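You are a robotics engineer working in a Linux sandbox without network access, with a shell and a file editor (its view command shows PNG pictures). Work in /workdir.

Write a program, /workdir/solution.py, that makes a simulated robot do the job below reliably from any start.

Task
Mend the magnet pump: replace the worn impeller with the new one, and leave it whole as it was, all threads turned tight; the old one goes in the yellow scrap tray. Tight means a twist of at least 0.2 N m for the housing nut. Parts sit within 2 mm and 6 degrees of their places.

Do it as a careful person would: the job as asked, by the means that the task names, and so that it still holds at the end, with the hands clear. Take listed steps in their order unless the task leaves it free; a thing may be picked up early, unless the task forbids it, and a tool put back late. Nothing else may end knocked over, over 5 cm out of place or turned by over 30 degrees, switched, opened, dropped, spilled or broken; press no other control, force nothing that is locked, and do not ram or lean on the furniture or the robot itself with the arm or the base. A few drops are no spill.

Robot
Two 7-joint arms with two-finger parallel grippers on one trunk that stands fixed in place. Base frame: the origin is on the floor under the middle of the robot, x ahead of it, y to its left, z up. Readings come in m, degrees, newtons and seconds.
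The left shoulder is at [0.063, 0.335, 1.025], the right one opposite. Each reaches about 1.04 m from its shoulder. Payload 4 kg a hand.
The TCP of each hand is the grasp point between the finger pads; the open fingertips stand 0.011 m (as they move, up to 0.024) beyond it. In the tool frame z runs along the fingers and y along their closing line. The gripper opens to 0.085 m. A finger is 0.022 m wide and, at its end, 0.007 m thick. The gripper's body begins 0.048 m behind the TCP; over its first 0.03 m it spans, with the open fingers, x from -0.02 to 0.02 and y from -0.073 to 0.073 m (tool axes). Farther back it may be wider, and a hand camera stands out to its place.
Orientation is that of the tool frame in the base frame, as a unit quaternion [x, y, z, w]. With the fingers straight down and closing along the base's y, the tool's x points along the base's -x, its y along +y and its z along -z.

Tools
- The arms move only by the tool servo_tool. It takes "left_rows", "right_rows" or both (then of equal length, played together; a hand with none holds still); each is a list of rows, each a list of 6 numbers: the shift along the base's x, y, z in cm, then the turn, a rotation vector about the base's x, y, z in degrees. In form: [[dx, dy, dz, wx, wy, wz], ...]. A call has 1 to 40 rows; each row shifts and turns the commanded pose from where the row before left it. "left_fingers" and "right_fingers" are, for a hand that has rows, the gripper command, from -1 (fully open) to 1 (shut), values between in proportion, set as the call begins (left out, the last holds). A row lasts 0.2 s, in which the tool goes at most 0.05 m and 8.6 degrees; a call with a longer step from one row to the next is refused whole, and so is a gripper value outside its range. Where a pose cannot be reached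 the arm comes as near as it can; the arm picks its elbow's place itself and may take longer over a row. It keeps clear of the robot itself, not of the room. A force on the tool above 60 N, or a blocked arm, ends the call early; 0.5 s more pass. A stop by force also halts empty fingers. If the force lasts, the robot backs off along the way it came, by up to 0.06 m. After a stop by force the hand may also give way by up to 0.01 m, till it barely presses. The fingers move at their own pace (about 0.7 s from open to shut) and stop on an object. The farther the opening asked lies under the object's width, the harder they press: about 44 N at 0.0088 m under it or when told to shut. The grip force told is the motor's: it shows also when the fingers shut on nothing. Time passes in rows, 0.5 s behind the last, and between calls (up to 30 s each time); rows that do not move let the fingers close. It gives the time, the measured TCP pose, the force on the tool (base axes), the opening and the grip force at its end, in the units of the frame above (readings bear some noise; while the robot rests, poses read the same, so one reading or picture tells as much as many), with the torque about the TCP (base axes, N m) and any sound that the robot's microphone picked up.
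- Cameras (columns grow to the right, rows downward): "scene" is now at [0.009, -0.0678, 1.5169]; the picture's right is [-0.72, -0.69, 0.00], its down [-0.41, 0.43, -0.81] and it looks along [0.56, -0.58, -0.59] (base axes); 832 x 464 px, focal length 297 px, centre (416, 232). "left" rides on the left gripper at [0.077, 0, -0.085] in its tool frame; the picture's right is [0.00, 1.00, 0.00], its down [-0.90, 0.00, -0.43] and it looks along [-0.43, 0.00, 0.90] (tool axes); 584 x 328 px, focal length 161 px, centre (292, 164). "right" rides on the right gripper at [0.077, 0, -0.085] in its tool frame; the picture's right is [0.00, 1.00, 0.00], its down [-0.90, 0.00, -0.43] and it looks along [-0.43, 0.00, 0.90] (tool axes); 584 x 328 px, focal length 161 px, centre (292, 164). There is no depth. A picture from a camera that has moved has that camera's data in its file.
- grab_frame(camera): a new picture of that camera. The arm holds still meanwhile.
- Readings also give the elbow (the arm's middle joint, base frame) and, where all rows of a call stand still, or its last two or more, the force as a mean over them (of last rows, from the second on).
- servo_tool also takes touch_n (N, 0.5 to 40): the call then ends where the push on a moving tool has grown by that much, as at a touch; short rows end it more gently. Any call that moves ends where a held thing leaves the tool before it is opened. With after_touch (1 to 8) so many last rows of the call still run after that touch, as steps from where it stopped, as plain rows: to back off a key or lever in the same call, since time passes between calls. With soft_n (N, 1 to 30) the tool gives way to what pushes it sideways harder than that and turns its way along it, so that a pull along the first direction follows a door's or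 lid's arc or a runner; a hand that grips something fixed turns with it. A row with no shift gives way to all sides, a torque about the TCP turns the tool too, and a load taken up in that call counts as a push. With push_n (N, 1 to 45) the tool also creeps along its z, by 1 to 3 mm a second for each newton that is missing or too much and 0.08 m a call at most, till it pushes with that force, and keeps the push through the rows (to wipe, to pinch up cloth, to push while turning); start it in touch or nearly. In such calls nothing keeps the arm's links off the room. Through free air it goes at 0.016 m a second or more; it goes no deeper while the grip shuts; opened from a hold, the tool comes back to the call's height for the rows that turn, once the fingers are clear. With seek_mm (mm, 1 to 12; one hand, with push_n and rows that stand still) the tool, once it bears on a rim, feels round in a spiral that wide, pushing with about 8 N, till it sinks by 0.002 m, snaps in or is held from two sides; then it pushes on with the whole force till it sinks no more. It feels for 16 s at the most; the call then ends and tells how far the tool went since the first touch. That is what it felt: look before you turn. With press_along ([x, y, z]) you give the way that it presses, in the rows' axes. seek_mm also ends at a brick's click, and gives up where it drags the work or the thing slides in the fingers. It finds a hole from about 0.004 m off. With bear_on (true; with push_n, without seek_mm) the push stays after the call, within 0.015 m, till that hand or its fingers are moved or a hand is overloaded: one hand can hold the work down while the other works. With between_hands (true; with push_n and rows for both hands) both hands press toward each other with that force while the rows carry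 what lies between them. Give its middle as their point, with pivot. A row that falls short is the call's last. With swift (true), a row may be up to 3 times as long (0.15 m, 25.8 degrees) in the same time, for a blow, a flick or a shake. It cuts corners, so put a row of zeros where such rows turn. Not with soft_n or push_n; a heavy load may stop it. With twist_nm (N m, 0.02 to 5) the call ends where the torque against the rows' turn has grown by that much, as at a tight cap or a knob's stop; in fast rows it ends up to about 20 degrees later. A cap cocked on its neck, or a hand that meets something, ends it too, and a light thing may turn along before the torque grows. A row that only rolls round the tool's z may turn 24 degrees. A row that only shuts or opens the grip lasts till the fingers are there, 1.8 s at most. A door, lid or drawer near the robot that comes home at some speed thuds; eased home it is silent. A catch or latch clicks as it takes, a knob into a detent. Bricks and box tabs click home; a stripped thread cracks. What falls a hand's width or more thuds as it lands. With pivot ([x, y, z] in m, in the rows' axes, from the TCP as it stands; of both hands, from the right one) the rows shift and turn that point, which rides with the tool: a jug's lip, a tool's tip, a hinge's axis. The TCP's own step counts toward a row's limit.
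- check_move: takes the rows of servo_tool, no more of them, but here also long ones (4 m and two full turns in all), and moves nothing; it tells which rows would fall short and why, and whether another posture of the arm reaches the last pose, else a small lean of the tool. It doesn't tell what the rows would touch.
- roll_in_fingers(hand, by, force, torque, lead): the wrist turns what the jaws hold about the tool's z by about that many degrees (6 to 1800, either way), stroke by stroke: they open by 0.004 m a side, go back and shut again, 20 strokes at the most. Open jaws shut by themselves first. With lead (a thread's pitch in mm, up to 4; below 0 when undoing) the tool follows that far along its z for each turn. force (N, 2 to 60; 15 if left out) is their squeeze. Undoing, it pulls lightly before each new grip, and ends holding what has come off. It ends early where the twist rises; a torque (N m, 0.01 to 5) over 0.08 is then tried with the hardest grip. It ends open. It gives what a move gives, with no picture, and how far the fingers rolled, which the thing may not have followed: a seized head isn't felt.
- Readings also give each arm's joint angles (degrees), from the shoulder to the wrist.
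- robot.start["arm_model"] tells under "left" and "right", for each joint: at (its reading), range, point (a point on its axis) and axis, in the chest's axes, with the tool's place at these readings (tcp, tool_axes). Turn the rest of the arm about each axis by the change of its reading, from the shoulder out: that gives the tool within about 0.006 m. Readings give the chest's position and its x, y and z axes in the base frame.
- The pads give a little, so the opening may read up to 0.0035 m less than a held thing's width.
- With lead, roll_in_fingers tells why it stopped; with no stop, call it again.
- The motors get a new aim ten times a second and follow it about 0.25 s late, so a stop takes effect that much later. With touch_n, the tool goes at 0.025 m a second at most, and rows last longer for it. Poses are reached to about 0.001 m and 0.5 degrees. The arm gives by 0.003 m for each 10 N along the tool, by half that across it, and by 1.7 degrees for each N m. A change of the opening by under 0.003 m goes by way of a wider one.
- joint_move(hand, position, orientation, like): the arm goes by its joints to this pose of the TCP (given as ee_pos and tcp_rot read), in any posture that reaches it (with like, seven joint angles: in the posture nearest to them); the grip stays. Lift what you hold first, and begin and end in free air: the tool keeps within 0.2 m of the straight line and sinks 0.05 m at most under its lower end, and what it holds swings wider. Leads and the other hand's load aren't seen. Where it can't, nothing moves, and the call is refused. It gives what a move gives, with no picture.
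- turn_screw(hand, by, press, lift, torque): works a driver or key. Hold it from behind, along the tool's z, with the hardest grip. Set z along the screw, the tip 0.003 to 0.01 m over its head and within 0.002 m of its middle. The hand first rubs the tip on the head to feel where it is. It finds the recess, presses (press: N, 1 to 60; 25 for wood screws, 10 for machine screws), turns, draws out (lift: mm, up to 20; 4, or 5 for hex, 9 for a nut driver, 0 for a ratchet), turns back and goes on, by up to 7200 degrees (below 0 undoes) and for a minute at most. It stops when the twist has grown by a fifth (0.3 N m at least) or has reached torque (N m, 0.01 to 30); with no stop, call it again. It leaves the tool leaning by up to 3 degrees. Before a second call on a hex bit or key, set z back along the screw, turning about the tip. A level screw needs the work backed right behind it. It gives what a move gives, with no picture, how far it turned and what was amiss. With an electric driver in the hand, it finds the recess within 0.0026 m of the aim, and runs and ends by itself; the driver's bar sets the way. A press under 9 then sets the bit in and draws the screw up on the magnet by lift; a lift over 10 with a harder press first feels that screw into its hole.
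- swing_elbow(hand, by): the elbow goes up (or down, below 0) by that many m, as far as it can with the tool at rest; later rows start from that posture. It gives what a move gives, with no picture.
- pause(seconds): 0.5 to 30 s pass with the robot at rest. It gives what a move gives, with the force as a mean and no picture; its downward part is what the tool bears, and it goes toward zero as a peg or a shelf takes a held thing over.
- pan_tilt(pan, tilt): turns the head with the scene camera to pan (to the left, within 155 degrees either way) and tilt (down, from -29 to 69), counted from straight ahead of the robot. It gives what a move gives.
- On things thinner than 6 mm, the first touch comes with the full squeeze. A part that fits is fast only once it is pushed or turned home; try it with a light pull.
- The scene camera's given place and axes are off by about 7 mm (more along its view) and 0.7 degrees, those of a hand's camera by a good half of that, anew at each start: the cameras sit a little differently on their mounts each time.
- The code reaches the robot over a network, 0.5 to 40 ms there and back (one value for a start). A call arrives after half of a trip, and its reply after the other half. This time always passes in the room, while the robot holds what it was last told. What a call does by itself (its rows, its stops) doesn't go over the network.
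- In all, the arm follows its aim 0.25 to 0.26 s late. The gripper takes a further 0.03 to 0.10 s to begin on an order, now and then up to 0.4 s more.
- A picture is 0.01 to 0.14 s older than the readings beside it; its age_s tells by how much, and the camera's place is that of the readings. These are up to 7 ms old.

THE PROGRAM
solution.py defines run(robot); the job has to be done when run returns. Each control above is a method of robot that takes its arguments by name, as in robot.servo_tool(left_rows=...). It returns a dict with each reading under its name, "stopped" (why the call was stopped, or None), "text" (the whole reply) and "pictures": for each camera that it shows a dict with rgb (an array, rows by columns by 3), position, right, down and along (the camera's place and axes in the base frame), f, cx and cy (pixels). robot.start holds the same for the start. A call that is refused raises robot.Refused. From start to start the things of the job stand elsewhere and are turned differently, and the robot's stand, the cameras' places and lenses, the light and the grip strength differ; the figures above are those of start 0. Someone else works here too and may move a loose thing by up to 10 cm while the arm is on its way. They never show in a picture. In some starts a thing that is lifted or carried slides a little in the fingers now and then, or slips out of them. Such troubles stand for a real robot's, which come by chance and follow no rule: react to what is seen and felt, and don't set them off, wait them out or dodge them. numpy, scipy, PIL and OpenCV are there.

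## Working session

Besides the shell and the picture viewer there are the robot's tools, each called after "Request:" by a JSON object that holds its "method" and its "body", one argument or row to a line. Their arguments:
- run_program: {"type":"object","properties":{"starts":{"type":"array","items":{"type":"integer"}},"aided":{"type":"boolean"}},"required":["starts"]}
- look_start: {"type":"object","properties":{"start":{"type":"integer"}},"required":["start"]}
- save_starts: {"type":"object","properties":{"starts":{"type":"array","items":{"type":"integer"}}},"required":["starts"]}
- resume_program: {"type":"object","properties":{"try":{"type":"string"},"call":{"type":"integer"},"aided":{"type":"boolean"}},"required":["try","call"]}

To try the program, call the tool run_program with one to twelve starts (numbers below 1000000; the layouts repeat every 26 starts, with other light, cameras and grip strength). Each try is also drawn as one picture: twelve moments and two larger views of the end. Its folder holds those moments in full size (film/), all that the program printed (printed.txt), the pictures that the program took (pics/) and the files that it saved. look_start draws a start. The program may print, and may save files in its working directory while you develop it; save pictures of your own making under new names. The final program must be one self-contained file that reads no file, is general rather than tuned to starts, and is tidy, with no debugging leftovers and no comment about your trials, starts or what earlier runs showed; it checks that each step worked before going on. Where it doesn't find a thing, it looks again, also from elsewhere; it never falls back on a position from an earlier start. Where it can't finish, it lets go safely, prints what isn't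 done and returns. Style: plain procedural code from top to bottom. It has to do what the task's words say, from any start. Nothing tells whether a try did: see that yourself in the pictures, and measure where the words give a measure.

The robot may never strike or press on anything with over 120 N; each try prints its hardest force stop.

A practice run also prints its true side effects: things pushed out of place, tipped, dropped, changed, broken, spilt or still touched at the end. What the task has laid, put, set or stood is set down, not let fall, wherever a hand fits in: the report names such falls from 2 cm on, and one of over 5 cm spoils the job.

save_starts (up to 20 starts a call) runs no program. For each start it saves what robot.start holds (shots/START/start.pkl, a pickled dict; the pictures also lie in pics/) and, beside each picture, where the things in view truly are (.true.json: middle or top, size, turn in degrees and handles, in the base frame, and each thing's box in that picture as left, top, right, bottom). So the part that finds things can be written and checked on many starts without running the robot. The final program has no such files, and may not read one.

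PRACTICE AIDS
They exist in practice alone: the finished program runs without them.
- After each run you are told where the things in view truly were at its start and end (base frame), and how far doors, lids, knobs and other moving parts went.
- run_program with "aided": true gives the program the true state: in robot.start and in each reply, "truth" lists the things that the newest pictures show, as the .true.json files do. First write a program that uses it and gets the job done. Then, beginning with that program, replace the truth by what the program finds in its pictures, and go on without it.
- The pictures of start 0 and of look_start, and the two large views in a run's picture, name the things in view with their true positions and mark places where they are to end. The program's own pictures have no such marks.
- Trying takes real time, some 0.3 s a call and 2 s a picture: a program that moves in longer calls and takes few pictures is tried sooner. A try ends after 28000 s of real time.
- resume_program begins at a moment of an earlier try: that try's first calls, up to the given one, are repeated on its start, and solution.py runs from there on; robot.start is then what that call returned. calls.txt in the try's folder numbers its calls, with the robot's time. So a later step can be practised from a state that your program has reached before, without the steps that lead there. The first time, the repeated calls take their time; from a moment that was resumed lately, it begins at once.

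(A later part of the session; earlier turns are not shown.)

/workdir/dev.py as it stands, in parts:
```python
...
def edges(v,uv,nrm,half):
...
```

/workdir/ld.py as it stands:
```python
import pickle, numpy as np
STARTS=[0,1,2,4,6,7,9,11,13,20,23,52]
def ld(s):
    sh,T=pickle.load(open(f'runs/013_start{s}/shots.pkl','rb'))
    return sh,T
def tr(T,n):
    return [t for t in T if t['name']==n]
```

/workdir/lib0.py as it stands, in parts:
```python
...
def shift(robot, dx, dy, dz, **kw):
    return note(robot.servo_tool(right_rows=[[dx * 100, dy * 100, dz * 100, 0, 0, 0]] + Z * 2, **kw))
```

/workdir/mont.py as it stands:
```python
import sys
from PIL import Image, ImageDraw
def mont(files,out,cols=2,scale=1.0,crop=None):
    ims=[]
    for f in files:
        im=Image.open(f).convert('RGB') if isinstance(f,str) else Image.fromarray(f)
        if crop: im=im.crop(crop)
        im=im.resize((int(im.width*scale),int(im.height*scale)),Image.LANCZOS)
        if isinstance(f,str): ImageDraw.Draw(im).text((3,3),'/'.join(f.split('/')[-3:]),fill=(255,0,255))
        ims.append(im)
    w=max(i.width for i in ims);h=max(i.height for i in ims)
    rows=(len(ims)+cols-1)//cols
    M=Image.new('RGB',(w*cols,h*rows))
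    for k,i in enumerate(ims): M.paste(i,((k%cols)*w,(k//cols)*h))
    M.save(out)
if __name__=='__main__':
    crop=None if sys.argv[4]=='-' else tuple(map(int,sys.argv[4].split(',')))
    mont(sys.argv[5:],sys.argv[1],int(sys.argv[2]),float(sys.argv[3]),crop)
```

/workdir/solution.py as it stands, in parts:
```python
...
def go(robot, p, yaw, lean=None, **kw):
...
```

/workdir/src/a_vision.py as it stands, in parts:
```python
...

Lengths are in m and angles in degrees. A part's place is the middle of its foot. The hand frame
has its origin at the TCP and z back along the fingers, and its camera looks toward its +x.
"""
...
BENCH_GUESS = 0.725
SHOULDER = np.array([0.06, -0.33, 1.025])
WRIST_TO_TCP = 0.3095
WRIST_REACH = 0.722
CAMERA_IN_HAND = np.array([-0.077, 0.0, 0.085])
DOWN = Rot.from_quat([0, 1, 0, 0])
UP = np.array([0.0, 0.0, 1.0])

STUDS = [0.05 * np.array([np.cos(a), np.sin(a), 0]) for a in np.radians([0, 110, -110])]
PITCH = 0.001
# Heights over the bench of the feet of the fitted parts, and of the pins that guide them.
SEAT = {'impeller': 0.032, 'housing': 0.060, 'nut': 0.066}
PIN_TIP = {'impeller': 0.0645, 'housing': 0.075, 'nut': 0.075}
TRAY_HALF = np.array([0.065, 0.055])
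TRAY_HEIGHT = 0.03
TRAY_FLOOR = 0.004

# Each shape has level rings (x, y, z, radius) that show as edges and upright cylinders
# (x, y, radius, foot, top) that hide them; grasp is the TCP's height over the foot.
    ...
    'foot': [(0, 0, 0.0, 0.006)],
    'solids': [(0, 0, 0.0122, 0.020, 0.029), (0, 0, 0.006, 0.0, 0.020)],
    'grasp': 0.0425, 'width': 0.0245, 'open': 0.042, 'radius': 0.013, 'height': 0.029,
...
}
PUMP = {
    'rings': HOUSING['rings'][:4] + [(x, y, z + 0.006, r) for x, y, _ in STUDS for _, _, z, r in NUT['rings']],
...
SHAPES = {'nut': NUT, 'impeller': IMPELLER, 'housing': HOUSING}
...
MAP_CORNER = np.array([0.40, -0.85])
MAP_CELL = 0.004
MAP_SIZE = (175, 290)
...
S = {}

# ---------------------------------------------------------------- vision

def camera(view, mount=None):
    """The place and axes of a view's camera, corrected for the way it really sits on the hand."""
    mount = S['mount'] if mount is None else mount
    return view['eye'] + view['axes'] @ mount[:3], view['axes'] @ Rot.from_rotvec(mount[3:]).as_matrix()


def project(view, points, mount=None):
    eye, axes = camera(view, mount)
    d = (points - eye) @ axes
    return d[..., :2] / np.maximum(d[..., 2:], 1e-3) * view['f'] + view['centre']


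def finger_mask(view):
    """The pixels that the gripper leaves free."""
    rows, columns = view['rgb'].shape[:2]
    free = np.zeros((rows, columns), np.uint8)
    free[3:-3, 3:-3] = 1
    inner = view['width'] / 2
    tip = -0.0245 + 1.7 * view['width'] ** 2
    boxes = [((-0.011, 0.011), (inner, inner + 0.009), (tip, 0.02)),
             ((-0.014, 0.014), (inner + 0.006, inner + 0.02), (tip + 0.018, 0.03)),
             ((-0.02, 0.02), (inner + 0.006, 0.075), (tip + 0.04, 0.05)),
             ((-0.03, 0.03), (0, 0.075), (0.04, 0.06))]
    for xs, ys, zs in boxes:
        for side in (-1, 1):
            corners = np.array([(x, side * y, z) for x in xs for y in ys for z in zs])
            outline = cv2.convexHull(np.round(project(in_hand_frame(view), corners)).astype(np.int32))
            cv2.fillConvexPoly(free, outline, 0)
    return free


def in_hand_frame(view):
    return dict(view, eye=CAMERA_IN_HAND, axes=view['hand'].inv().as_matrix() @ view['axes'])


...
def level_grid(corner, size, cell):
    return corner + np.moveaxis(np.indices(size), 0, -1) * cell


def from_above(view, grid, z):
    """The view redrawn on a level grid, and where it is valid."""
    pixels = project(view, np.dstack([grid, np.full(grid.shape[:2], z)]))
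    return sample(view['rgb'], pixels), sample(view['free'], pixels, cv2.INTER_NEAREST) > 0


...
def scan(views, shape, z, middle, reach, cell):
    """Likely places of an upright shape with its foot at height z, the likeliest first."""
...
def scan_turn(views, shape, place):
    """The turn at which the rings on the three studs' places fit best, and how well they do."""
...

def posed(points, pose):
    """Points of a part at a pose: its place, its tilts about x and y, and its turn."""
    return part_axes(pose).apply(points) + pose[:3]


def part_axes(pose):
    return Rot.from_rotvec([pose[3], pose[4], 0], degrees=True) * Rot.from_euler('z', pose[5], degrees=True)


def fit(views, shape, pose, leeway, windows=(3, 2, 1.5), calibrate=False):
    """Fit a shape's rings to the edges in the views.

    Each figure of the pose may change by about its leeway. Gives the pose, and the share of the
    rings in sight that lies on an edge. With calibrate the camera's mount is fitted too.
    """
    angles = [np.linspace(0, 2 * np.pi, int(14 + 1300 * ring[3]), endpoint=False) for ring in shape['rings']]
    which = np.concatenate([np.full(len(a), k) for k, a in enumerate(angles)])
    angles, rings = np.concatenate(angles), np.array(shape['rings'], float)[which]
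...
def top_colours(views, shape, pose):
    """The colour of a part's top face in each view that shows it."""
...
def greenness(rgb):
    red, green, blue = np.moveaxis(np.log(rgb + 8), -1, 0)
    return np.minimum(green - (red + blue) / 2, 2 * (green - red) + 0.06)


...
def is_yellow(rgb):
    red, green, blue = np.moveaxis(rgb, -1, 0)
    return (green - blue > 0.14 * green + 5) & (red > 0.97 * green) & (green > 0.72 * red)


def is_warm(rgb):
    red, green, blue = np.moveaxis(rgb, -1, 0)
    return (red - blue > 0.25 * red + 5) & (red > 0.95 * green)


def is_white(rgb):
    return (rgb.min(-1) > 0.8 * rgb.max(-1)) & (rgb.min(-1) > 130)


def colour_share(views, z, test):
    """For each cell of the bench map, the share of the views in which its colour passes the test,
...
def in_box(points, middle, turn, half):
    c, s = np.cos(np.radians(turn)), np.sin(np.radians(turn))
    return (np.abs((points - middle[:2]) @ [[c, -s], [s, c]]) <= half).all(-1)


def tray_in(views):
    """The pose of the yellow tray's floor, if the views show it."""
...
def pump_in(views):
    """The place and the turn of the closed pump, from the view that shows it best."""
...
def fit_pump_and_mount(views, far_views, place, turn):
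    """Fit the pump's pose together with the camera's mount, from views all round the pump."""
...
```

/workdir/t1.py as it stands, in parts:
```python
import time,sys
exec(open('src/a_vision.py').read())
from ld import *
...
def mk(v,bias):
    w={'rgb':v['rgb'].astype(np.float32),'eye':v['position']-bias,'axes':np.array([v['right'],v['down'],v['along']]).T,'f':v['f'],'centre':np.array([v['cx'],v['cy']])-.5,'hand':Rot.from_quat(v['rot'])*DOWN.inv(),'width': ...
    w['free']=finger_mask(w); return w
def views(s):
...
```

View /workdir/pics/a.png

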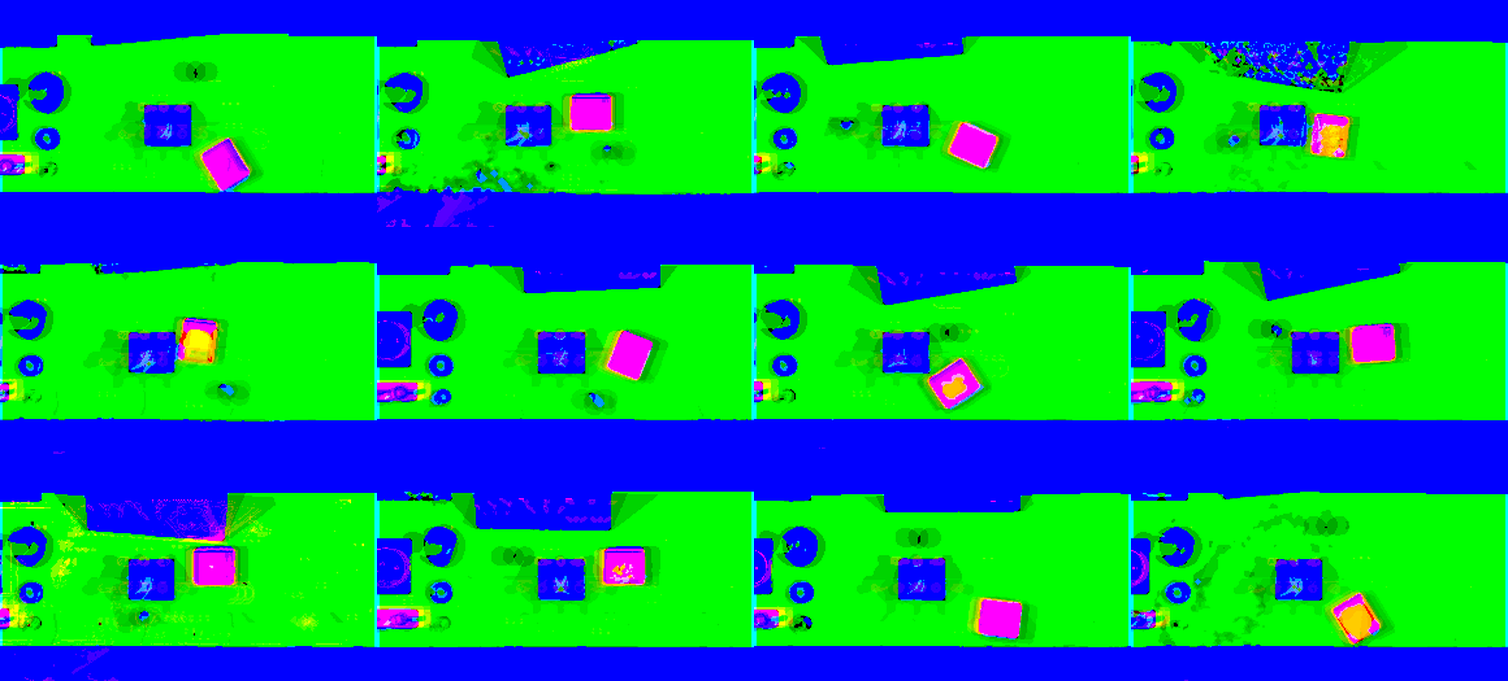

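```bash
cd /workdir && python3 - <<'E'
s=open('src/a_vision.py').read()
s=s.replace("green - blue > 0.14 * green + 5","green - blue > 0.2 * green + 5")
a=s.index('def posed'); b=s.index('def fit(')
s=s[:a]+s[b:]
s=s.replace('part_axes(','axes_of(')
s=s.replace('''# ---------------------------------------------------------------- vision
''','''# ---------------------------------------------------------------- poses

def axes_of(pose):
    return Rot.from_rotvec([pose[3], pose[4], 0], degrees=True) * Rot.from_euler('z', pose[5], degrees=True)


def pose_of(place, axes):
    z = axes.apply(UP)
    tilt = np.cross(UP, z) * np.degrees(np.arccos(np.clip(z[2], -1, 1))) / max(np.hypot(z[0], z[1]), 1e-9)
    turn = (Rot.from_rotvec(-tilt, degrees=True) * axes).as_rotvec(degrees=True)[2]
    return np.r_[place, tilt[:2], turn]


def posed(points, pose):
    return axes_of(pose).apply(points) + pose[:3]


def compose(outer, inner):
    return pose_of(posed(inner[:3], outer), axes_of(outer) * axes_of(inner))


def inverse(pose):
    return pose_of(-axes_of(pose).inv().apply(pose[:3]), axes_of(pose).inv())


def raised(pose, by):
    return pose + np.r_[0, 0, by, 0, 0, 0]


def tilt_of(pose):
    return np.hypot(pose[3], pose[4])


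def apart(a, b):
    return np.hypot(a[0] - b[0], a[1] - b[1])


def heading(angle):
    return np.array([np.cos(np.radians(angle)), np.sin(np.radians(angle)), 0])


def nearest_angle(angle, to, period=360):
    return to + (angle - to + period / 2) % period - period / 2


# ---------------------------------------------------------------- vision
''')
s=s.replace('''A part's place is the middle of its foot. The hand frame
has its origin at the TCP and z back along the fingers, and its camera looks toward its +x.''','''A pose is a place, tilts about x and y, and a turn about z.
A part's place is the middle of its foot. The hand frame has its origin at the TCP and its z back
along the fingers; the fingers close along its y and the camera looks toward its +x.''')
a=s.index('def finger_mask'); b=s.index('def in_hand_frame')
s=s[:a]+'''def gripper_boxes(width):
    """The fingers, their links and the palm as boxes in the hand frame, each a grid of points."""
    inner, tip = width / 2, -0.0245 + 1.7 * width ** 2
    spans = [(0.011, inner, inner + 0.008, tip, 0.02),
             (0.013, inner + 0.006, inner + 0.018, tip + 0.02, 0.03),
             (0.019, inner + 0.006, inner + 0.032, tip + 0.045, 0.05),
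             (0.02, 0, 0.073, 0.048, 0.06)]
    return [np.array([(x, side * y, z) for x in (-half, 0, half) for y in np.linspace(y0, y1, 4) for z in (z0, z1)])
            for half, y0, y1, z0, z1 in spans for side in (-1, 1)]


def unhidden(view, blocks):
    """The pixels of a view that these blocks of points in the hand frame leave free."""
    free = np.zeros(view['rgb'].shape[:2], np.uint8)
    free[3:-3, 3:-3] = 1
    for block in blocks:
        outline = cv2.convexHull(np.round(project(in_hand_frame(view), block)).astype(np.int32))
        cv2.fillConvexPoly(free, outline, 0)
    return free


'''+s[b:]
open('src/a_vision.py','w').write(s)
t=open('t1.py').read().replace("finger_mask(w)","unhidden(w,gripper_boxes(w['width']))"); open('t1.py','w').write(t)
E
cat > src/b_space.py <<'E'

# ---------------------------------------------------------------- room on the bench

def kind_of(name):
    return name.split()[-1]


def stud_pose(k):
    return compose(S['pump'], np.r_[STUDS[k] + (SEAT['nut'] - SEAT['housing']) * UP, 0, 0, 0])


def map_bench(views):
    """Mark where the bench ends and where things stand that are no part of the job."""
    grid = level_grid(MAP_CORNER, MAP_SIZE, MAP_CELL)
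    near_pump = np.linalg.norm(grid - S['pump'][:2], axis=2) < 0.3
    pictures = [from_above(view, grid, S['bench']) for view in views]
    S['greenness'] = np.percentile(np.concatenate([greenness(rgb[valid & near_pump]) for rgb, valid in pictures]), 60)
    share, seen = colour_share(views, S['bench'], is_bench)
    covered = ndimage.binary_closing(share < 0.45, iterations=2, border_value=1)
    covered = ndimage.binary_opening(covered, iterations=2, border_value=1)
    covered &= np.linalg.norm(grid - S['pump'][:2], axis=2) > 0.105
    covered &= ~in_box(grid, S['tray'], S['tray'][5], TRAY_HALF + 0.012)
    for name, pose in S['parts'].items():
        covered &= np.linalg.norm(grid - pose[:2], axis=2) > SHAPES[kind_of(name)]['radius'] + 0.025
    S['off bench'] = np.cumsum(~covered, axis=0) == 0
    S['strange'] = covered & ~S['off bench']


def height_map(without=()):
    """How high over the bench things reach in each cell of the map."""
    grid = level_grid(MAP_CORNER, MAP_SIZE, MAP_CELL)
    heights = np.where(S['strange'], STRANGE_HEIGHT, 0.0)
    heights[in_box(grid, S['tray'], S['tray'][5], TRAY_HALF)] = TRAY_HEIGHT
    heights[in_box(grid, S['tray'], S['tray'][5], TRAY_HALF - 0.008)] = TRAY_FLOOR
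    heights[in_box(grid, S['pump'], S['pump'][5], 0.068)] = 0.015
    posts = [(S['pump'], 0.062, SEAT['housing'])] + [(stud_pose(k), 0.003, PIN_TIP['nut']) for k in range(3)]
    for name, pose in S['parts'].items():
        if name not in without and name != S['held']:
            posts += [(posed([x, y, 0], pose), radius, posed([x, y, top], pose)[2] - S['bench'])
                      for x, y, radius, _, top in SHAPES[kind_of(name)]['bulk']]
    for place, radius, top in posts:
        inside = np.linalg.norm(grid - place[:2], axis=2) <= radius + MAP_CELL / 2
        heights[inside] = np.maximum(heights[inside], top)
    return heights


def outline(shape):
    """Points on the rims of a shape's bulk."""
    circle = np.array([heading(angle) for angle in range(0, 360, 20)])
    return np.vstack([circle * radius + [x, y, z] for x, y, radius, *ends in shape['bulk'] for z in ends])


def hand_points(width):
    """Points on the gripper, its camera and what it holds, in the hand frame."""
    points = gripper_boxes(width) + [[(x, y, 0.062) for x in (-0.1, -0.075, -0.05, 0.04) for y in (-0.025, 0, 0.025)]]
    if S['held']:
        points.append(posed(outline(SHAPES[kind_of(S['held'])]), S['grip']))
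    return np.vstack(points)


def clearance(points, heights):
    """The least distance from these points to anything that stands on the bench, up to 0.03."""
    cells = np.argwhere(heights > TRAY_FLOOR)
    xy, tops = MAP_CORNER + cells * MAP_CELL, S['bench'] + heights[tuple(cells.T)]
    near = ((xy > points[:, :2].min(0) - 0.03) & (xy < points[:, :2].max(0) + 0.03)).all(1)
    level = ((points[:, None, :2] - xy[near]) ** 2).sum(2)
    return np.sqrt((level + np.maximum(points[:, 2:] - tops[near], 0) ** 2).min(initial=0.03 ** 2))


def easy_yaw(place):
    """The hand's turn with the wrist in the middle of its range: the camera looks at the shoulder."""
    return 180 + np.degrees(np.arctan2(place[1] - SHOULDER[1], place[0] - SHOULDER[0]))


def in_reach(pose):
    return np.linalg.norm(posed(WRIST_TO_TCP * UP, pose) - SHOULDER) <= WRIST_REACH


def lean_into_reach(pose):
    """The pose, with the fingers leant away from the shoulder as far as the arm's length needs."""
    pose = np.array(pose, float)
    for _ in range(120):
        if in_reach(pose):
            break
        pose[3:5] += 0.5 * heading(easy_yaw(pose) + 90)[:2]
    return pose


def best_grasp(name, pose):
    """The hand pose that takes an upright part from above with the most room round the hand."""
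    shape, heights = SHAPES[kind_of(name)], height_map([name])
    points, easy = hand_points(shape['open']), easy_yaw(pose)
    yaws = easy + np.arange(-120, 121, 15)
    if shape is HOUSING:
        yaws = nearest_angle(pose[5], easy, 180) + np.array([-30, -15, 0, 15, 30])
    middle, best = yaws[len(yaws) // 2], (-np.inf, None)
    for yaw in yaws:
        for lean in sorted(range(-36, 37, 2), key=abs):
            grasp = np.r_[pose[:3] + (shape['height'] - 0.006) * UP, lean * heading(yaw + 90)[:2], yaw]
            grasp[:3] = posed((shape['grasp'] - shape['height'] + 0.006) * UP, grasp)
            if in_reach(raised(grasp, 0.015)):
                room = min(clearance(posed(points, grasp), heights), 0.02)
                score = room - 0.00003 * abs(yaw - middle) - 0.0008 * abs(lean)
                best = max(best, (score, grasp), key=lambda pair: pair[0])
                break
    if best[1] is None:
        raise RuntimeError(f'the {name} is out of reach')
    return best[1]


def free_spot(name, near):
    """A place on the bench for a part, with room for the hand, in easy reach and close by."""
    grid, radius = level_grid(MAP_CORNER, MAP_SIZE, MAP_CELL), SHAPES[kind_of(name)]['radius']
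    heights = height_map([name])
    heights[in_box(grid, S['tray'], S['tray'][5], TRAY_HALF)] = TRAY_HEIGHT
    from_low = ndimage.distance_transform_edt(heights == 0) * MAP_CELL - max(radius + 0.025, 0.06)
    from_tall = ndimage.distance_transform_edt(heights < 0.058) * MAP_CELL - max(radius + 0.04, 0.085)
    from_edge = ndimage.distance_transform_edt(~S['off bench']) * MAP_CELL - max(radius + 0.03, 0.09)
    from_shoulder = np.linalg.norm(grid - SHOULDER[:2], axis=2)
    room = np.min([from_low, from_tall, from_edge, 0.705 - from_shoulder, from_shoulder - 0.45], axis=0)
    score = 20 * np.minimum(room, 0) - np.linalg.norm(grid - near[:2], axis=2)
    return np.append(grid[np.unravel_index(score.argmax(), MAP_SIZE)], S['bench'])

E
cat > src/c_motion.py <<'E'

# ---------------------------------------------------------------- motion

def here():
    reply = S['reply']
    pose = pose_of(reply['right_ee_pos'], Rot.from_quat(reply['right_tcp_rot']) * DOWN.inv())
    pose[5] = nearest_angle(pose[5], easy_yaw(pose))
    return pose


def opening():
    return S['reply']['right_gripper_width']


def upward_force():
    return S['reply'].get('right_mean force', S['reply']['right_contact_force'])[2]


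def servo(robot, rows, width=None, **stops):
    """Play rows on the right arm, with the fingers sent to a width; tells if it was stopped."""
    if width is not None:
        stops['right_fingers'] = float(np.clip(1 - 2 * width / WIDE_OPEN, -1, 1))
    rows = np.array(rows, float).tolist()
    for first in range(0, len(rows), 40):
        S['reply'] = robot.servo_tool(right_rows=rows[first:first + 40], **stops)
        trace(rows[first:first + 40], stops) #D
        if S['reply']['stopped']:
            return True
    return False


def rows_along(path, step=0.04):
    rows = []
    for start, end in zip(path, path[1:]):
        count = max(np.linalg.norm((end - start)[:3]) / step, np.linalg.norm((end - start)[3:]) / 8, 1)
        poses = np.linspace(start, end, int(np.ceil(count)) + 1)
        rows += [np.r_[100 * (b - a)[:3], (axes_of(b) * axes_of(a).inv()).as_rotvec(degrees=True)]
                 for a, b in zip(poses, poses[1:])]
    return rows


def roll_rows(angle, per_row=24):
    """Rows that turn the hand about the fingers, anticlockwise as seen from above."""
    count = int(np.ceil(abs(angle) / per_row))
    return [np.r_[0, 0, 0, axes_of(here()).apply(UP) * angle / count]] * count


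def rise_row(by):
    return [np.r_[0, 0, 100 * by, 0, 0, 0]]


def move(robot, pose, width=None, step=0.04, **stops):
    return servo(robot, rows_along([here(), pose], step), width, **stops)


def settle(robot, pose, within=0.0004):
    """Close in on a pose that the hand has all but reached."""
    for _ in range(5):
        error = pose - here()
        if apart(pose, here()) < within and abs(error[2]) < 0.0008 and np.abs(error[3:]).max() < 0.6:
            return
        move(robot, here() + error * (0.7 if np.abs(error[:3]).max() < 0.002 else 1))


def feel_down(robot, depth, touch=2.5, step=0.001):
    """Lower the hand till it touches something; tells whether it did."""
    count = int(np.ceil(depth / step))
    return servo(robot, rise_row(-depth / count) * count, touch_n=touch)


def set_fingers(robot, width):
    servo(robot, STILL * 3, width)


def travel(robot, goal, width=None):
    """Rise as far as the things on the way need, cross over, and come down to the goal."""
    start, goal = here(), np.array(goal, float)
    goal[5] = nearest_angle(goal[5], easy_yaw(goal))
    count = int(max(apart(start, goal) / 0.02, np.linalg.norm((goal - start)[3:]) / 4)) + 2
    way = np.linspace(start, goal, count)
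    heights = S['bench'] + ndimage.maximum_filter(height_map(), 7) if 'strange' in S else None
    points, level = hand_points(max(opening(), width or 0)), max(start[2], goal[2])
    for pose in way if heights is not None else []:
        world = posed(points, lean_into_reach(np.r_[pose[:2], level, pose[3:]]))
        cells = np.clip(np.round((world[:, :2] - MAP_CORNER) / MAP_CELL).astype(int), 0, np.array(MAP_SIZE) - 1)
        level += max((heights[tuple(cells.T)] - world[:, 2]).max() + 0.012, 0)
    way[:, 2] = level
    way = [lean_into_reach(pose) for pose in way]
    rows = rows_along([start, way[0]]) + STILL if level > start[2] + 0.004 else rows_along([start, way[0]])
    rows += rows_along(way[:-1:2] + way[-1:], 0.045)
    rows += (STILL if level > goal[2] + 0.004 else []) + rows_along([way[-1], lean_into_reach(goal)]) + STILL
    if servo(robot, rows, width):
        check_held()
        raise RuntimeError('the arm met something on its way')


def look(robot):
    picture = robot.grab_frame(camera='right')['pictures']['right']
    hand = axes_of(here())
    # The camera's stated place and the TCP's reading disagree by a small constant shift.
    S['shifts'].append(picture['position'] - posed(CAMERA_IN_HAND, here()))
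    view = {'rgb': picture['rgb'].astype(np.float32), 'eye': np.array(picture['position']), 'hand': hand,
            'axes': np.array([picture['right'], picture['down'], picture['along']]).T,
            'f': picture['f'], 'centre': np.array([picture['cx'], picture['cy']]) - 0.5}
    view['free'] = unhidden(view, gripper_boxes(opening()))
    keep(view) #D
    return view


def viewpoint(place, yaw, height, back=0.04, tilt=0):
    """A hand pose from which the camera sees a place; tilt turns its look toward straight down."""
    return np.r_[(place[:3] - back * heading(yaw))[:2], S['bench'] + height, tilt * heading(yaw + 90)[:2], yaw]


def look_from(robot, pose):
    travel(robot, pose)
    return look(robot)

E
python3 - <<'E'
s=open('/workdir/src/a_vision.py').read()
s=s.replace("UP = np.array([0.0, 0.0, 1.0])\n","UP = np.array([0.0, 0.0, 1.0])\nWIDE_OPEN = 0.085\nSTILL = [np.zeros(6)]\n")
s=s.replace("TRAY_FLOOR = 0.004\n","TRAY_FLOOR = 0.004\nSTRANGE_HEIGHT = 0.09\n")
a=s.index('# Each shape has'); b=s.index('PUMP = {')
s=s[:a]+'''# A shape has level rings (x, y, z, radius) that show as edges. Upright cylinders (x, y, radius,
# foot, top) hide them and make up its bulk. It is taken with the TCP at grasp over its foot.
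NUT = {
    'rings': [(0, 0, 0.029, 0.0119), (0, 0, 0.029, 0.0037)],
    'lower rings': [(0, 0, 0.0, 0.006)],
    'bulk': [(0, 0, 0.0122, 0.020, 0.029), (0, 0, 0.006, 0.0, 0.020)],
    'grasp': 0.0425, 'width': 0.0245, 'open': 0.042, 'radius': 0.013, 'height': 0.029,
}
IMPELLER = {
    'rings': [(0, 0, 0.044, 0.026), (0, 0, 0.044, 0.011)],
    'lower rings': [(0, 0, 0.0, 0.018)],
    'bulk': [(0, 0, 0.026, 0.032, 0.044), (0, 0, 0.018, 0.0, 0.032)],
    'grasp': 0.053, 'width': 0.052, 'open': 0.066, 'radius': 0.026, 'height': 0.044,
}
HOUSING = {
    'rings': [(0, 0, 0.006, 0.061), (0, 0, 0.023, 0.034), (0, 0, 0.056, 0.012), (0, 0, 0.056, 0.008)]
    + [(x, y, 0.006, 0.0035) for x, y, _ in STUDS],
    'lower rings': [],
    'bulk': [(0, 0, 0.061, 0.0, 0.006), (0, 0, 0.034, 0.006, 0.023), (0, 0, 0.012, 0.023, 0.056)]
    + [(x, 0, 0.0075, 0.008, 0.023) for x in (-0.04, -0.05, -0.06, -0.07)],
    'grasp': 0.053, 'width': 0.0235, 'open': 0.045, 'radius': 0.077, 'height': 0.056,
}
'''+s[b:]
s=s.replace("'solids'","'bulk'")
s=s.replace('''    return view['eye'] + view['axes'] @ mount[:3], view['axes'] @ Rot.from_rotvec(mount[3:]).as_matrix()''','''    return view['eye'] + view['axes'] @ mount[:3], view['axes'] @ Rot.from_rotvec(mount[3:]).as_matrix()''')
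open('/workdir/src/a_vision.py','w').write(s)
E
python3 t2.py | head -4
```

```text
0 [0.38 0.02 0.04] 0.05 q 0.89 [ 0.77  1.99 -8.05  2.37  4.47  1.8 ] 1.7
   [0.52 0.27] 0.94   [0.34 0.28] 0.99   [0.19 0.35] 0.95   0.62   tray (array([ 0., -1.]), np.float64(-2.0)) 0.14
1 [0.13 0.25 0.64] -0.01 q 0.79 [-0.18  0.8   2.01 -1.78 -3.1  -2.78] 1.7
   [0.45 0.9 ] 0.68   [0.03 0.78] 0.81   [0.29 0.5 ] 0.75   0.69   tray (array([-2.,  0.]), np.float64(0.0)) 0.16
```

```bash
cd /workdir && python3 - <<'E'
s=open('/workdir/src/c_motion.py').read()
s=s.replace("""    hand = axes_of(here())
    # The""","""    # The""").replace("""'eye': np.array(picture['position']), 'hand': hand,
            'axes': np.array([picture['right'], picture['down'], picture['along']]).T,
""","""'eye': picture['position'] - np.mean(S['shifts'], axis=0),
            'axes': np.array([picture['right'], picture['down'], picture['along']]).T, 'hand': axes_of(here()),
""")
s=s.replace("picture = robot.grab_frame(camera='right')['pictures']['right']","picture = robot.grab_frame(camera='right')['pictures']['right']")
open('/workdir/src/c_motion.py','w').write(s)
E
cat > src/d_job.py <<'E'

# ---------------------------------------------------------------- finding things

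def sweep(robot, shift=0.0):
    """Views of the whole bench before the right arm."""
    stops = [(0.52, y, 0) for y in (-0.55, -0.27, 0)] + [(0.68, y, 15) for y in (0, -0.27, -0.55)]
    return [look_from(robot, np.r_[x - abs(shift) / 3, y + shift, S['bench'] + 0.255, 0, -lean, 180])
            for x, y, lean in stops]


def survey(robot):
    """Find the pump, the tray and the new impeller, and measure how the camera sits on the hand."""
    views, place = [], None
    for shift in (0, 0.12, -0.12):
        views += sweep(robot, shift)
        place, turn = pump_in(views[-3:])
        if place is None:
            place, turn = pump_in(views[-6:-3])
        if place is not None:
            break
    else:
        raise RuntimeError('the pump was not found')
    easy = easy_yaw(place)
    rounds = ((45, 0.215, 0.03, 0), (135, 0.15, 0.03, 0), (45, 0.15, 0.03, 0), (0, 0.145, 0.06, 28),
              (-45, 0.15, 0.03, 0), (-135, 0.15, 0.03, 0))
    close = [look_from(robot, viewpoint(place, easy + yaw, *rest)) for yaw, *rest in rounds]
    S['pump'], quality = fit_pump_and_mount(close, views, place, turn)
    log('pump', S['pump'], quality, S['mount'] * 1000) #D
    if quality < 0.55:
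        raise RuntimeError('the pump could not be measured')
    S['bench'] = S['pump'][2] - SEAT['housing']
    S['parts'] = {'housing': S['pump'], **{name: stud_pose(k) for k, name in enumerate(NUTS)},
                  'worn impeller': seat_of('new impeller')}
    for shift in (0.12, -0.12, None):
        S['tray'] = tray_in(views)
        spare = part_in(views, 'new impeller', np.r_[S['pump'][:2], S['bench']], 0.5, least=0.4)
        if S['tray'] is not None and spare is not None:
            break
        if shift is None:
            raise RuntimeError('the scrap tray or the new impeller was not found')
        views = views[-3:] + sweep(robot, shift)
    S['parts']['new impeller'] = spare
    map_bench(views)
    log('spare', spare, 'tray', S['tray']) #D


def seat_of(name):
    if name in NUTS:
        return stud_pose(NUTS.index(name))
    return raised(S['pump'], SEAT[kind_of(name)] - SEAT['housing'])


def colour_suits(name, colours):
    if name == 'new impeller':
        return is_white(colours).any() and not is_warm(colours).any()
    return name == 'housing' or (is_warm(colours) | (colours[:, 0] > 245)).any()


def part_in(views, name, near, reach, least=0.55):
    """The pose of a part that stands upright within reach of a place and level with it, or None."""
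    shape = SHAPES[kind_of(name)]
    others = [pose for other, pose in S['parts'].items() if other != name and kind_of(other) == kind_of(name)]
    for score, place in scan(views, shape, near[2], near, reach, 0.001 if reach < 0.2 else 0.002):
        if score < 0.3 or any(apart(place, pose) < 0.01 for pose in others):
            continue
        turn = scan_turn(views, shape, place)[0] if shape is HOUSING else 0
        pose, quality = fit(views, shape, np.r_[place, 0, 0, turn], (0.003, 0.003, 0, 0, 0, 2 * (shape is HOUSING)))
        log('  part_in', name, score, pose, quality, top_colours(views, shape, pose)[:2]) #D
        if quality > least and colour_suits(name, top_colours(views, shape, pose)):
            return pose
    return None


def search(robot, name):
    """Look for a loose part round the place where it was last, then over the whole bench."""
    last, views = np.r_[S['parts'][name][:2], S['bench']], []
    for yaw, back in ((0, 0.06), (-70, 0.06), (70, 0.06)):
        views.append(look_from(robot, viewpoint(last, easy_yaw(last) + yaw, 0.2, back, 15)))
        pose = part_in(views, name, last, 0.15)
        if pose is not None:
            break
    else:
        pose = part_in(sweep(robot), name, last, 0.6, least=0.45)
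    if pose is None:
        raise RuntimeError(f'the {name} was not found')
    S['parts'][name] = pose


def find_tray(robot):
    """Look where the tray stands now."""
    views = []
    for yaw in (0, -70, 70):
        views.append(look_from(robot, viewpoint(S['tray'], easy_yaw(S['tray']) + yaw, 0.2, 0.08, 10)))
        pose = tray_in(views)
        if pose is not None:
            break
    else:
        pose = tray_in(sweep(robot))
    if pose is None:
        raise RuntimeError('the scrap tray was not found')
    S['tray'] = pose


# ---------------------------------------------------------------- handling

class Dropped(Exception):
    """The part has left the fingers."""


def holds(name):
    return abs(opening() - SHAPES[kind_of(name)]['width']) < 0.005


def held_pose():
    return compose(here(), S['grip'])


def check_held():
    if S['held'] and 'left the' in str(S['reply']['stopped']) or S['held'] and not holds(S['held']):
        log('DROP', S['reply']['text']) #D
        S['parts'][S['held']] = held_pose()
        S['held'] = None
        raise Dropped


def take(robot, name):
    """Shut the fingers round a part; tells whether they hold it."""
    servo(robot, STILL * 4, 0)
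    if holds(name):
        S['held'] = name
        S['grip'] = compose(inverse(here()), S['parts'][name]) * [1, 0, 1, 1, 1, 1]
    return holds(name)


def let_go(robot, rise=0.04):
    name = S['held']
    S['parts'][name], S['held'] = held_pose() * [1, 1, 1, 0, 0, 1], None
    set_fingers(robot, SHAPES[kind_of(name)]['width'] + 0.01)
    move(robot, lean_into_reach(raised(here(), rise)))


def look_at_grip(robot):
    """Measure how the held part sits between the fingers."""
    check_held()
    shape = SHAPES[kind_of(S['held'])]
    view = in_hand_frame(look(robot))
    whole = dict(shape, rings=shape['rings'] + shape['lower rings'])
    pose, quality = fit([view], whole, S['grip'], (0.003, 0.0005, 0.003, 0.5, 5, 4 * (shape is HOUSING)), (5, 3, 2, 1.5))
    log('  grip', S['held'], S['grip'] * [1000, 1000, 1000, 1, 1, 1], '->', pose * [1000, 1000, 1000, 1, 1, 1], quality, 'true', true_grip()) #D
    if shape is HOUSING:
        S['grip'] = pose
    return quality


def hand_for(pose, yaw=None):
    """The hand pose that puts the held part at a pose; a round part is turned to suit the yaw."""
    pose = np.array(pose, float)
    if yaw is not None:
        pose[5] = yaw + S['grip'][5]
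    hand = compose(pose, inverse(S['grip']))
    hand[5] = nearest_angle(hand[5], easy_yaw(hand))
    return hand


def best_hand_for(pose):
    """As hand_for, with the yaw that leaves most room round the opened hand."""
    shape, heights = SHAPES[kind_of(S['held'])], height_map()
    points = hand_points(shape['open'])[:-len(outline(shape))]
    hands = [hand_for(pose, easy_yaw(pose) + yaw) for yaw in range(-120, 121, 15)]
    return max(hands, key=lambda hand: min(clearance(posed(points, hand), heights), 0.02) + in_reach(raised(hand, 0.01))
               - 0.00003 * abs(hand[5] - easy_yaw(hand)))


def pick_up(robot, name):
    """Take a part that stands upright, looking again at each stage of the approach."""
    shape = SHAPES[kind_of(name)]
    for _ in range(8):
        known = S['parts'][name]
        grasp = best_grasp(name, known)
        travel(robot, raised(grasp, 0.045), shape['open'])
        pose = part_in([look(robot)], name, known, 0.02)
        if pose is None:
            search(robot, name)
            continue
        S['parts'][name] = pose
        if apart(pose, known) > 0.006:
            continue
        grasp[:2] += (pose - known)[:2]
        move(robot, lean_into_reach(raised(grasp, 0.025)))
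        if not move(robot, grasp, touch_n=4, step=0.005):
            close = part_in([look(robot)], name, pose, 0.008)
            if close is not None and apart(close, pose) < 0.004:
                settle(robot, grasp)
                if take(robot, name):
                    return
                set_fingers(robot, shape['open'])
        move(robot, lean_into_reach(raised(here(), 0.045)))
    raise RuntimeError(f'the {name} could not be picked up')


def set_down(robot, place):
    """Stand the held part upright on a level place and let it go."""
    hand = best_hand_for(np.r_[place[:3], 0, 0, 0])
    travel(robot, raised(hand, 0.012))
    look_at_grip(robot)
    move(robot, raised(hand, 0.005))
    touched = feel_down(robot, 0.015)
    check_held()
    log('set down', S['held'], touched, held_pose()) #D
    if not touched:
        raise RuntimeError(f'the {S["held"]} found nothing to stand on')
    name = S['held']
    let_go(robot)
    S['parts'][name][2] = place[2]


def lift_off(robot, name):
    """Draw a part that sits in the pump straight up and clear of its pins."""
    pick_up(robot, name)
    if move(robot, raised(here(), 0.02), touch_n=15, step=0.005):
        check_held()
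        raise RuntimeError(f'the {name} does not come off')
    look_at_grip(robot)


def probes(kind):
    """Offsets at which to try a part on its pins, the smallest first."""
    spots = [np.zeros(3)] * 2 + [radius * heading(angle) for radius, count in ((0.001, 6), (0.002, 10), (0.003, 14))
                                 for angle in np.arange(count) * 360 / count]
    return [np.r_[spot, 0, 0, 0] for spot in spots]


def feel_onto_pins(robot, name, yaw):
    """Try the held part on its pins till it sinks onto them; tells whether it did."""
    kind = kind_of(name)
    tip = raised(seat_of(name), PIN_TIP[kind] - SEAT[kind])
    travel(robot, hand_for(raised(tip, 0.012), yaw))
    look_at_grip(robot)
    for offset in probes(kind):
        settle(robot, hand_for(raised(tip + offset, 0.003), yaw))
        feel_down(robot, 0.009)
        check_held()
        log('probe', name, offset[:2] * 1000, (held_pose() - tip) * [1000, 1000, 1000, 1, 1, 1]) #D
        if held_pose()[2] < tip[2] - 0.0018:
            return True
        move(robot, raised(here(), 0.003))
    return False


def put_in(robot, name):
    """Fetch the impeller or the housing and press it home in the pump."""
    pick_up(robot, name)
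    seat = seat_of(name)
    yaw = None if name == 'housing' else best_hand_for(seat)[5]
    if not feel_onto_pins(robot, name, yaw):
        raise RuntimeError(f'the {name} does not go on')
    feel_down(robot, held_pose()[2] - seat[2] + 0.005, touch=8, step=0.002)
    log('home', name, (held_pose() - seat) * [1000, 1000, 1000, 1, 1, 1]) #D
    if held_pose()[2] > seat[2] + 0.002:
        raise RuntimeError(f'the {name} does not go home')
    let_go(robot)
    S['parts'][name] = seat


# ---------------------------------------------------------------- nuts

def over_stud(name, lift, swing):
    """The hand pose round a nut that is unscrewed by lift, turned by swing from the easy yaw."""
    seat = seat_of(name)
    return np.r_[seat[:3] + (NUT['grasp'] + lift) * UP, 0, 0, easy_yaw(seat) + swing]


def reach_round_nut(robot, name, lift, swing):
    pose = over_stud(name, lift, swing)
    travel(robot, raised(pose, 0.016), NUT_FREE)
    settle(robot, raised(pose, 0.016), 0.001)
    if move(robot, pose, touch_n=5, step=0.004):
        raise RuntimeError(f'the fingers do not get round the {name}')
    settle(robot, pose)


def wind_back(robot, pose):
    """Let go of the nut and turn the hand back round it for the next stroke."""
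    start = here()
    servo(robot, STILL * 2 + [np.r_[70 * (pose - start)[:3], 0, 0, 0]] + roll_rows(pose[5] - start[5]), NUT_FREE)
    settle(robot, pose, 0.0008)


def pull_is_held(robot):
    """Pull lightly on the nut; tells whether the thread holds it, and then eases off again."""
    for pulls in range(1, 4):
        servo(robot, rise_row(0.0015) + STILL * 3)
        if upward_force() < -2.5:
            servo(robot, rise_row(-0.0015 * pulls))
            return True
    return False


def unscrew(robot, name):
    """Turn a nut off its stud and end holding it."""
    reach_round_nut(robot, name, 0, -STROKE / 2)
    look(robot) #D
    for stroke in range(1, 30):
        lift = min(stroke * PITCH * STROKE / 360, 0.0065)
        servo(robot, STILL * 2 + roll_rows(STROKE) + rise_row(0.002) + STILL * 3, 0)
        if not holds(name):
            raise RuntimeError(f'the fingers have lost the {name}')
        if upward_force() > -2.5 and not pull_is_held(robot):
            S['held'], S['grip'] = name, np.r_[0, 0, -NUT['grasp'], 0, 0, 0]
            move(robot, lean_into_reach(raised(here(), 0.008)))
            log('off', name, stroke) #D
            look_at_grip(robot)
            return
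        wind_back(robot, over_stud(name, lift, -STROKE / 2))
    raise RuntimeError(f'the {name} does not come off')


def screw_on(robot, name):
    """Fetch a nut, start it on its stud and run it down till it is snug."""
    pick_up(robot, name)
    if not feel_onto_pins(robot, name, easy_yaw(seat_of(name)) + STROKE / 2):
        raise RuntimeError(f'the {name} does not go on')
    servo(robot, rise_row(-0.001) + STILL + roll_rows(-STROKE))
    if not pull_is_held(robot):
        raise RuntimeError(f'the {name} does not catch its thread')
    S['held'], S['parts'][name] = None, seat_of(name)
    for stroke in range(1, 30):
        wind_back(robot, over_stud(name, max(0.006 - stroke * PITCH * STROKE / 360, 0), STROKE / 2))
        if servo(robot, STILL * 2 + roll_rows(-STROKE), 0.02, twist_nm=0.12):
            log('snug', name, stroke) #D
            break
    set_fingers(robot, NUT_FREE)
    move(robot, raised(here(), 0.016))


def tighten(robot, name):
    reach_round_nut(robot, name, 0, 60)
    set_fingers(robot, 0)
    for _ in range(30):
        servo(robot, roll_rows(-4, 2) + STILL * 2)
        if S['reply']['right_ft_torque'][2] > 0.34:
            break
    set_fingers(robot, NUT_FREE)
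    move(robot, raised(here(), 0.016))


# ---------------------------------------------------------------- the job

def get_ready(robot):
    """Move the left hand out of the way and give the right arm an elbow-up posture."""
    aside = np.array([0.40, 0.40, 1.12]) - robot.start['left_ee_pos']
    robot.servo_tool(left_rows=[[*(100 * aside / 14), 0, 0, 0]] * 14)
    robot.pan_tilt(pan=-15, tilt=45) #D
    orientation = (axes_of([0, 0, 0, 0, 0, 170]) * DOWN).as_quat().tolist()
    S['reply'] = robot.joint_move(hand='right', position=[0.52, -0.55, 0.98], orientation=orientation,
                                  like=[-25, 30, 0, 80, 0, 70, 10])


def mend(robot):
    get_ready(robot)
    survey(robot)
    for name in NUTS:
        unscrew(robot, name)
        set_down(robot, free_spot(name, S['pump']))
    lift_off(robot, 'housing')
    set_down(robot, free_spot('housing', S['pump']))
    find_tray(robot)
    lift_off(robot, 'worn impeller')
    set_down(robot, S['tray'])
    put_in(robot, 'new impeller')
    put_in(robot, 'housing')
    for name in NUTS:
        screw_on(robot, name)
    for name in NUTS:
        tighten(robot, name)
    look_from(robot, viewpoint(S['pump'], easy_yaw(S['pump']), 0.2, 0.06, 15))


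def run(robot):
    robot = debug(robot) #D
    S.clear()
    S.update(reply=robot.start, mount=np.zeros(6), shifts=[], bench=BENCH_GUESS, held=None, parts={})
    try:
        mend(robot)
        print('The pump is mended.')
    except (RuntimeError, Dropped) as trouble:
        print('Not finished:', repr(trouble))
        log('FAIL', repr(trouble)) #D
        set_fingers(robot, WIDE_OPEN) #D
        move(robot, lean_into_reach(raised(here(), 0.1))) #D
        look(robot) #D
    finally: #D
        dump() #D
E
cat > src/z_debug.py <<'E'
import pickle, traceback, time
np.set_printoptions(precision=4, suppress=True, linewidth=250)
D = {'log': [], 'views': [], 'calls': 0, 'truth': [], 'states': {}}
def log(*a):
    D['log'].append('[%d %.0f] ' % (D['calls'], S['reply'].get('t', 0)) + ' '.join('%.3f' % x if isinstance(x, (float, np.floating)) else str(x).replace('\n', ' ') for x in a))
def trace(rows, stops):
    r = S['reply']; tot = np.sum(rows, 0)
    extra = [l for l in r['text'].split('\n') if not l.startswith(('left_', 'right_', 'chest', 'head ', 't:', 'right joints', 'stopped', 'left joints'))]
    log('    .', len(rows), np.round(tot * [10, 10, 10, 1, 1, 1], 1), {k[-7:]: round(v, 2) for k, v in stops.items()} or '', '@', np.round(here() * [1000, 1000, 1000, 1, 1, 1], 1), 'F', r.get('right_mean force', r['right_contact_force']), 'M', r['right_ft_torque'][2], 'w', r['right_gripper_width'], 'STOP ' + r['stopped'][:150] if r['stopped'] else '', *extra)
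def keep(view):
    D['views'].append(dict({k: v for k, v in view.items() if k not in ('rgb', 'free')}, call=D['calls'], here=here(), width=opening(), held=S['held'], grip=S.get('grip'), truth=D['truth'], mount=S['mount'], bench=S['bench']))
def true_grip():
    kind = kind_of(S['held']); c = []
    for t in D['truth']:
        if kind in t['name'] and 'centre' in t and (kind != 'nut' or t['name'] == 'housing nut') and (kind != 'housing' or t['name'] == 'pump housing'):
            c.append((np.linalg.norm(t['centre'] - here()[:3]), t))
    if not c: return None
    t = min(c, key=lambda p: p[0])[1]
    return np.round(posed(np.array(t['centre']), inverse(here())) * 1000, 1), 'tilt', t['tilt'], 'yaw', round((t['yaw'] + 90 - here()[5] + 180) % 360 - 180, 1), 'lean', np.round(here()[3:5], 1)
class Wrap:
    def __init__(s, robot): s.robot = robot; s.start = robot.start; s.Refused = robot.Refused
    def __getattr__(s, n):
        def f(**k):
            r = getattr(s.robot, n)(**k); D['calls'] += 1
            if 'truth' in r and n == 'grab_frame': D['truth'] = r['truth']
            return r
        return f
def debug(robot): return Wrap(robot)
def mark(tag):
    log('MARK', tag); D['states'][D['calls']] = pickle.dumps(S | {'reply': {k: v for k, v in S['reply'].items() if k not in ('pictures', 'truth')}})
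def dump():
    open('log.txt', 'w').write('\n'.join(D['log']) + '\n')
    pickle.dump((D['views'], D['states']), open('views.pkl', 'wb'))
    print('t', S['reply'].get('t'), 'calls', D['calls'])
E
python3 - <<'E'
s=open('/workdir/src/a_vision.py').read()
s=s.replace("PITCH = 0.001\n","NUTS = ['first nut', 'second nut', 'third nut']\nPITCH = 0.001\nSTROKE = 192\nNUT_FREE = 0.033\n")
open('/workdir/src/a_vision.py','w').write(s)
E
cat > build.py <<'E'
import sys,re
parts=[open(f'/workdir/src/{n}.py').read() for n in ('a_vision','b_space','c_motion','d_job')]
s=''.join(p.rstrip('\n')+'\n\n' for p in parts).rstrip('\n')+'\n'
if sys.argv[1]=='final':
    s=''.join(l for l in s.splitlines(True) if not l.rstrip().endswith('#D'))
else:
    s+='\n\n'+open('/workdir/src/z_debug.py').read()
    for extra in sys.argv[2:]: s+='\n'+open(extra).read()
open('/workdir/solution.py','w').write(s)
compile(s,'solution.py','exec'); print(len(s.splitlines()),'lines')
E
python3 build.py dev; python3 -m pyflakes solution.py 2>&1 | head; df -h /workdir | tail -1
```

```text
1059 lines
python3.13: No module named pyflakes
/dev/vda        252G  1.8G   80G   3% /
```

Request:
{"method": "run_program", "body": {
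  "starts": [3],
  "aided": true
}}

```text
start 3: the program ran to its end; ended at 50 s after 30 calls; force stops 0; side effects: none; picture: runs/014_start3/film.png
truly, at the start (base frame, m): new impeller middle [0.714, -0.003, 0.747], turned 51.0 degrees; pump housing middle [0.702, -0.16, 0.813], turned -90.0 degrees; housing nut middle [0.76, -0.16, 0.805], turned -90.0 degrees; housing nut middle [0.693, -0.113, 0.805], turned -90.0 degrees; housing nut middle [0.693, -0.207, 0.805], turned -90.0 degrees; yellow scrap tray top [0.75, -0.35, 0.729], turned -90.0 degrees; crown ring middle [0.575, 0.2, 0.734], turned -90.0 degrees; tailing jaw middle [0.67, 0.205, 0.739], turned -90.0 degrees; line feeder middle [0.59, 0.307, 0.759], turned -90.0 degrees; drive shaft middle [0.59, 0.38, 0.799], turned -90.0 degrees; winch drum middle [0.805, 0.195, 0.765], turned -90.0 degrees; winch parts block middle [0.59, 0.39, 0.748], turned -90.0 degrees
truly, at the end (base frame, m): new impeller middle [0.714, -0.003, 0.747], turned 51.0 degrees; pump housing middle [0.702, -0.16, 0.813], turned -90.0 degrees; housing nut middle [0.76, -0.16, 0.805], turned -90.0 degrees; housing nut middle [0.693, -0.113, 0.805], turned -90.0 degrees; housing nut middle [0.693, -0.207, 0.805], turned -90.0 degrees; yellow scrap tray top [0.75, -0.35, 0.729], turned -90.0 degrees; scrap tray middle [0.75, -0.35, 0.74], turned -90.0 degrees; leaflet middle [0.946, -0.285, 0.858], turned -92.0 degrees; drive shaft middle [0.59, 0.38, 0.799], turned -90.0 degrees; line feeder middle [0.59, 0.307, 0.759], turned -90.0 degrees; gear pin middle [0.59, 0.43, 0.742], turned -90.0 degrees; winch parts block middle [0.59, 0.39, 0.748], turned -90.0 degrees; winch drum middle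 [0.805, 0.195, 0.765], turned -90.0 degrees
Not finished: RuntimeError('the pump could not be measured')
t 50.2 calls 30
```

```bash
cd /workdir && cut -c1-220 runs/014_start3/log.txt; python3 mont.py pics/a.png 4 0.7 - $(ls runs/014_start3/pics/*right.png | tail -13)
```

```text
[4 13]     . 5 [-0.2 -0.1  0.2 -0.1  0.   9.8]  @ [ 520.1 -550.   980.2    0.     0.   179.8] F [0.16, -0.03, -0.02] M -0.020 w 0.085 
[6 16]     . 11 [ -0.1 280.   -0.2   0.    0.    0.2]  @ [ 519.3 -270.3  980.1    0.     0.   179.8] F [-0.5, 0.4, -0.1] M -0.010 w 0.085 
[8 19]     . 10 [  0.7 270.3  -0.1   0.    0.    0.2]  @ [520.3  -0.  979.2   0.    0.  180.1] F [0.0, 0.0, -0.6] M 0.020 w 0.085 
[10 21]     . 7 [159.7   0.    0.8   0.  -15.   -0.1]  @ [679.9   0.7 980.5  -0.2 -15.1 180.1] F [0.52, -0.21, -0.13] M 0.010 w 0.085 
[12 23]     . 10 [   0.1 -270.7   -0.5    0.2    0.1   -0.1]  @ [ 679.6 -271.2  979.8    0.   -14.7  180. ] F [0.8, -1.4, 0.3] M -0.030 w 0.085 
[14 26]     . 10 [   0.4 -278.8    0.2    0.    -0.3   -0. ]  @ [ 680.1 -550.1  979.8   -0.1  -15.2  180.2] F [-0.05, -0.86, 0.18] M -0.020 w 0.085 
[16 31]     . 15 [ 48.  417.  -39.8  -7.5  13.2  58.8]  @ [ 730.2 -132.3  941.     0.8   -1.8  239.5] F [0.5, 0.8, 0.4] M -0.010 w 0.085 
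[18 35]     . 17 [-43.1 -11.6 -66.   -2.2   1.2  90.2]  @ [ 687.4 -144.2  875.     0.1   -0.1  329.6] F [-0.2, -0.5, 0.5] M 0.000 w 0.085 
[20 38]     . 15 [ 40.7  11.1   0.    0.    0.2 -89.9]  @ [ 726.3 -132.4  874.6    0.     0.2  239.5] F [0.18, 0.1, 0.44] M 0.000 w 0.085 
[22 41]     . 11 [ 44.7 -11.4  -4.6  17.4 -24.5 -43.1]  @ [ 771.4 -143.8  869.9    6.7  -26.9  194.7] F [-0.1, 0.1, -0.3] M 0.020 w 0.085 
[24 44]     . 11 [-32.5 -30.3   5.1   3.6  29.5 -43.3]  @ [ 739.4 -174.2  874.8    0.3   -0.2  149.8] F [-0.31, 0.18, 0.45] M 0.010 w 0.085 
[26 47]     . 15 [-41.5 -10.7   0.2  -0.1   0.4 -90.2]  @ [ 698.4 -184.1  875.2   -0.1    0.2   59.6] F [0.03, -0.08, -0.18] M -0.020 w 0.085 
[27 47] pump [ 0.7104 -0.1597  0.7922  0.      0.      0.4536] 0.294 [  0.6933 -10.1221 -39.5474 -49.72     5.003    2.0421]
[27 47] FAIL RuntimeError('the pump could not be measured')
[28 49]     . 3 [0. 0. 0. 0. 0. 0.] {'fingers': -1.0} @ [ 698.4 -184.   875.2   -0.1    0.2   59.6] F [0.24, 0.15, 0.22] M 0.010 w 0.085 
[29 50]     . 3 [  0.   0. 100.   0.   0.   0.]  @ [ 697.5 -183.9  975.5   -0.2    0.    59.6] F [0.6, 0.7, -0.7] M 0.000 w 0.085 
```

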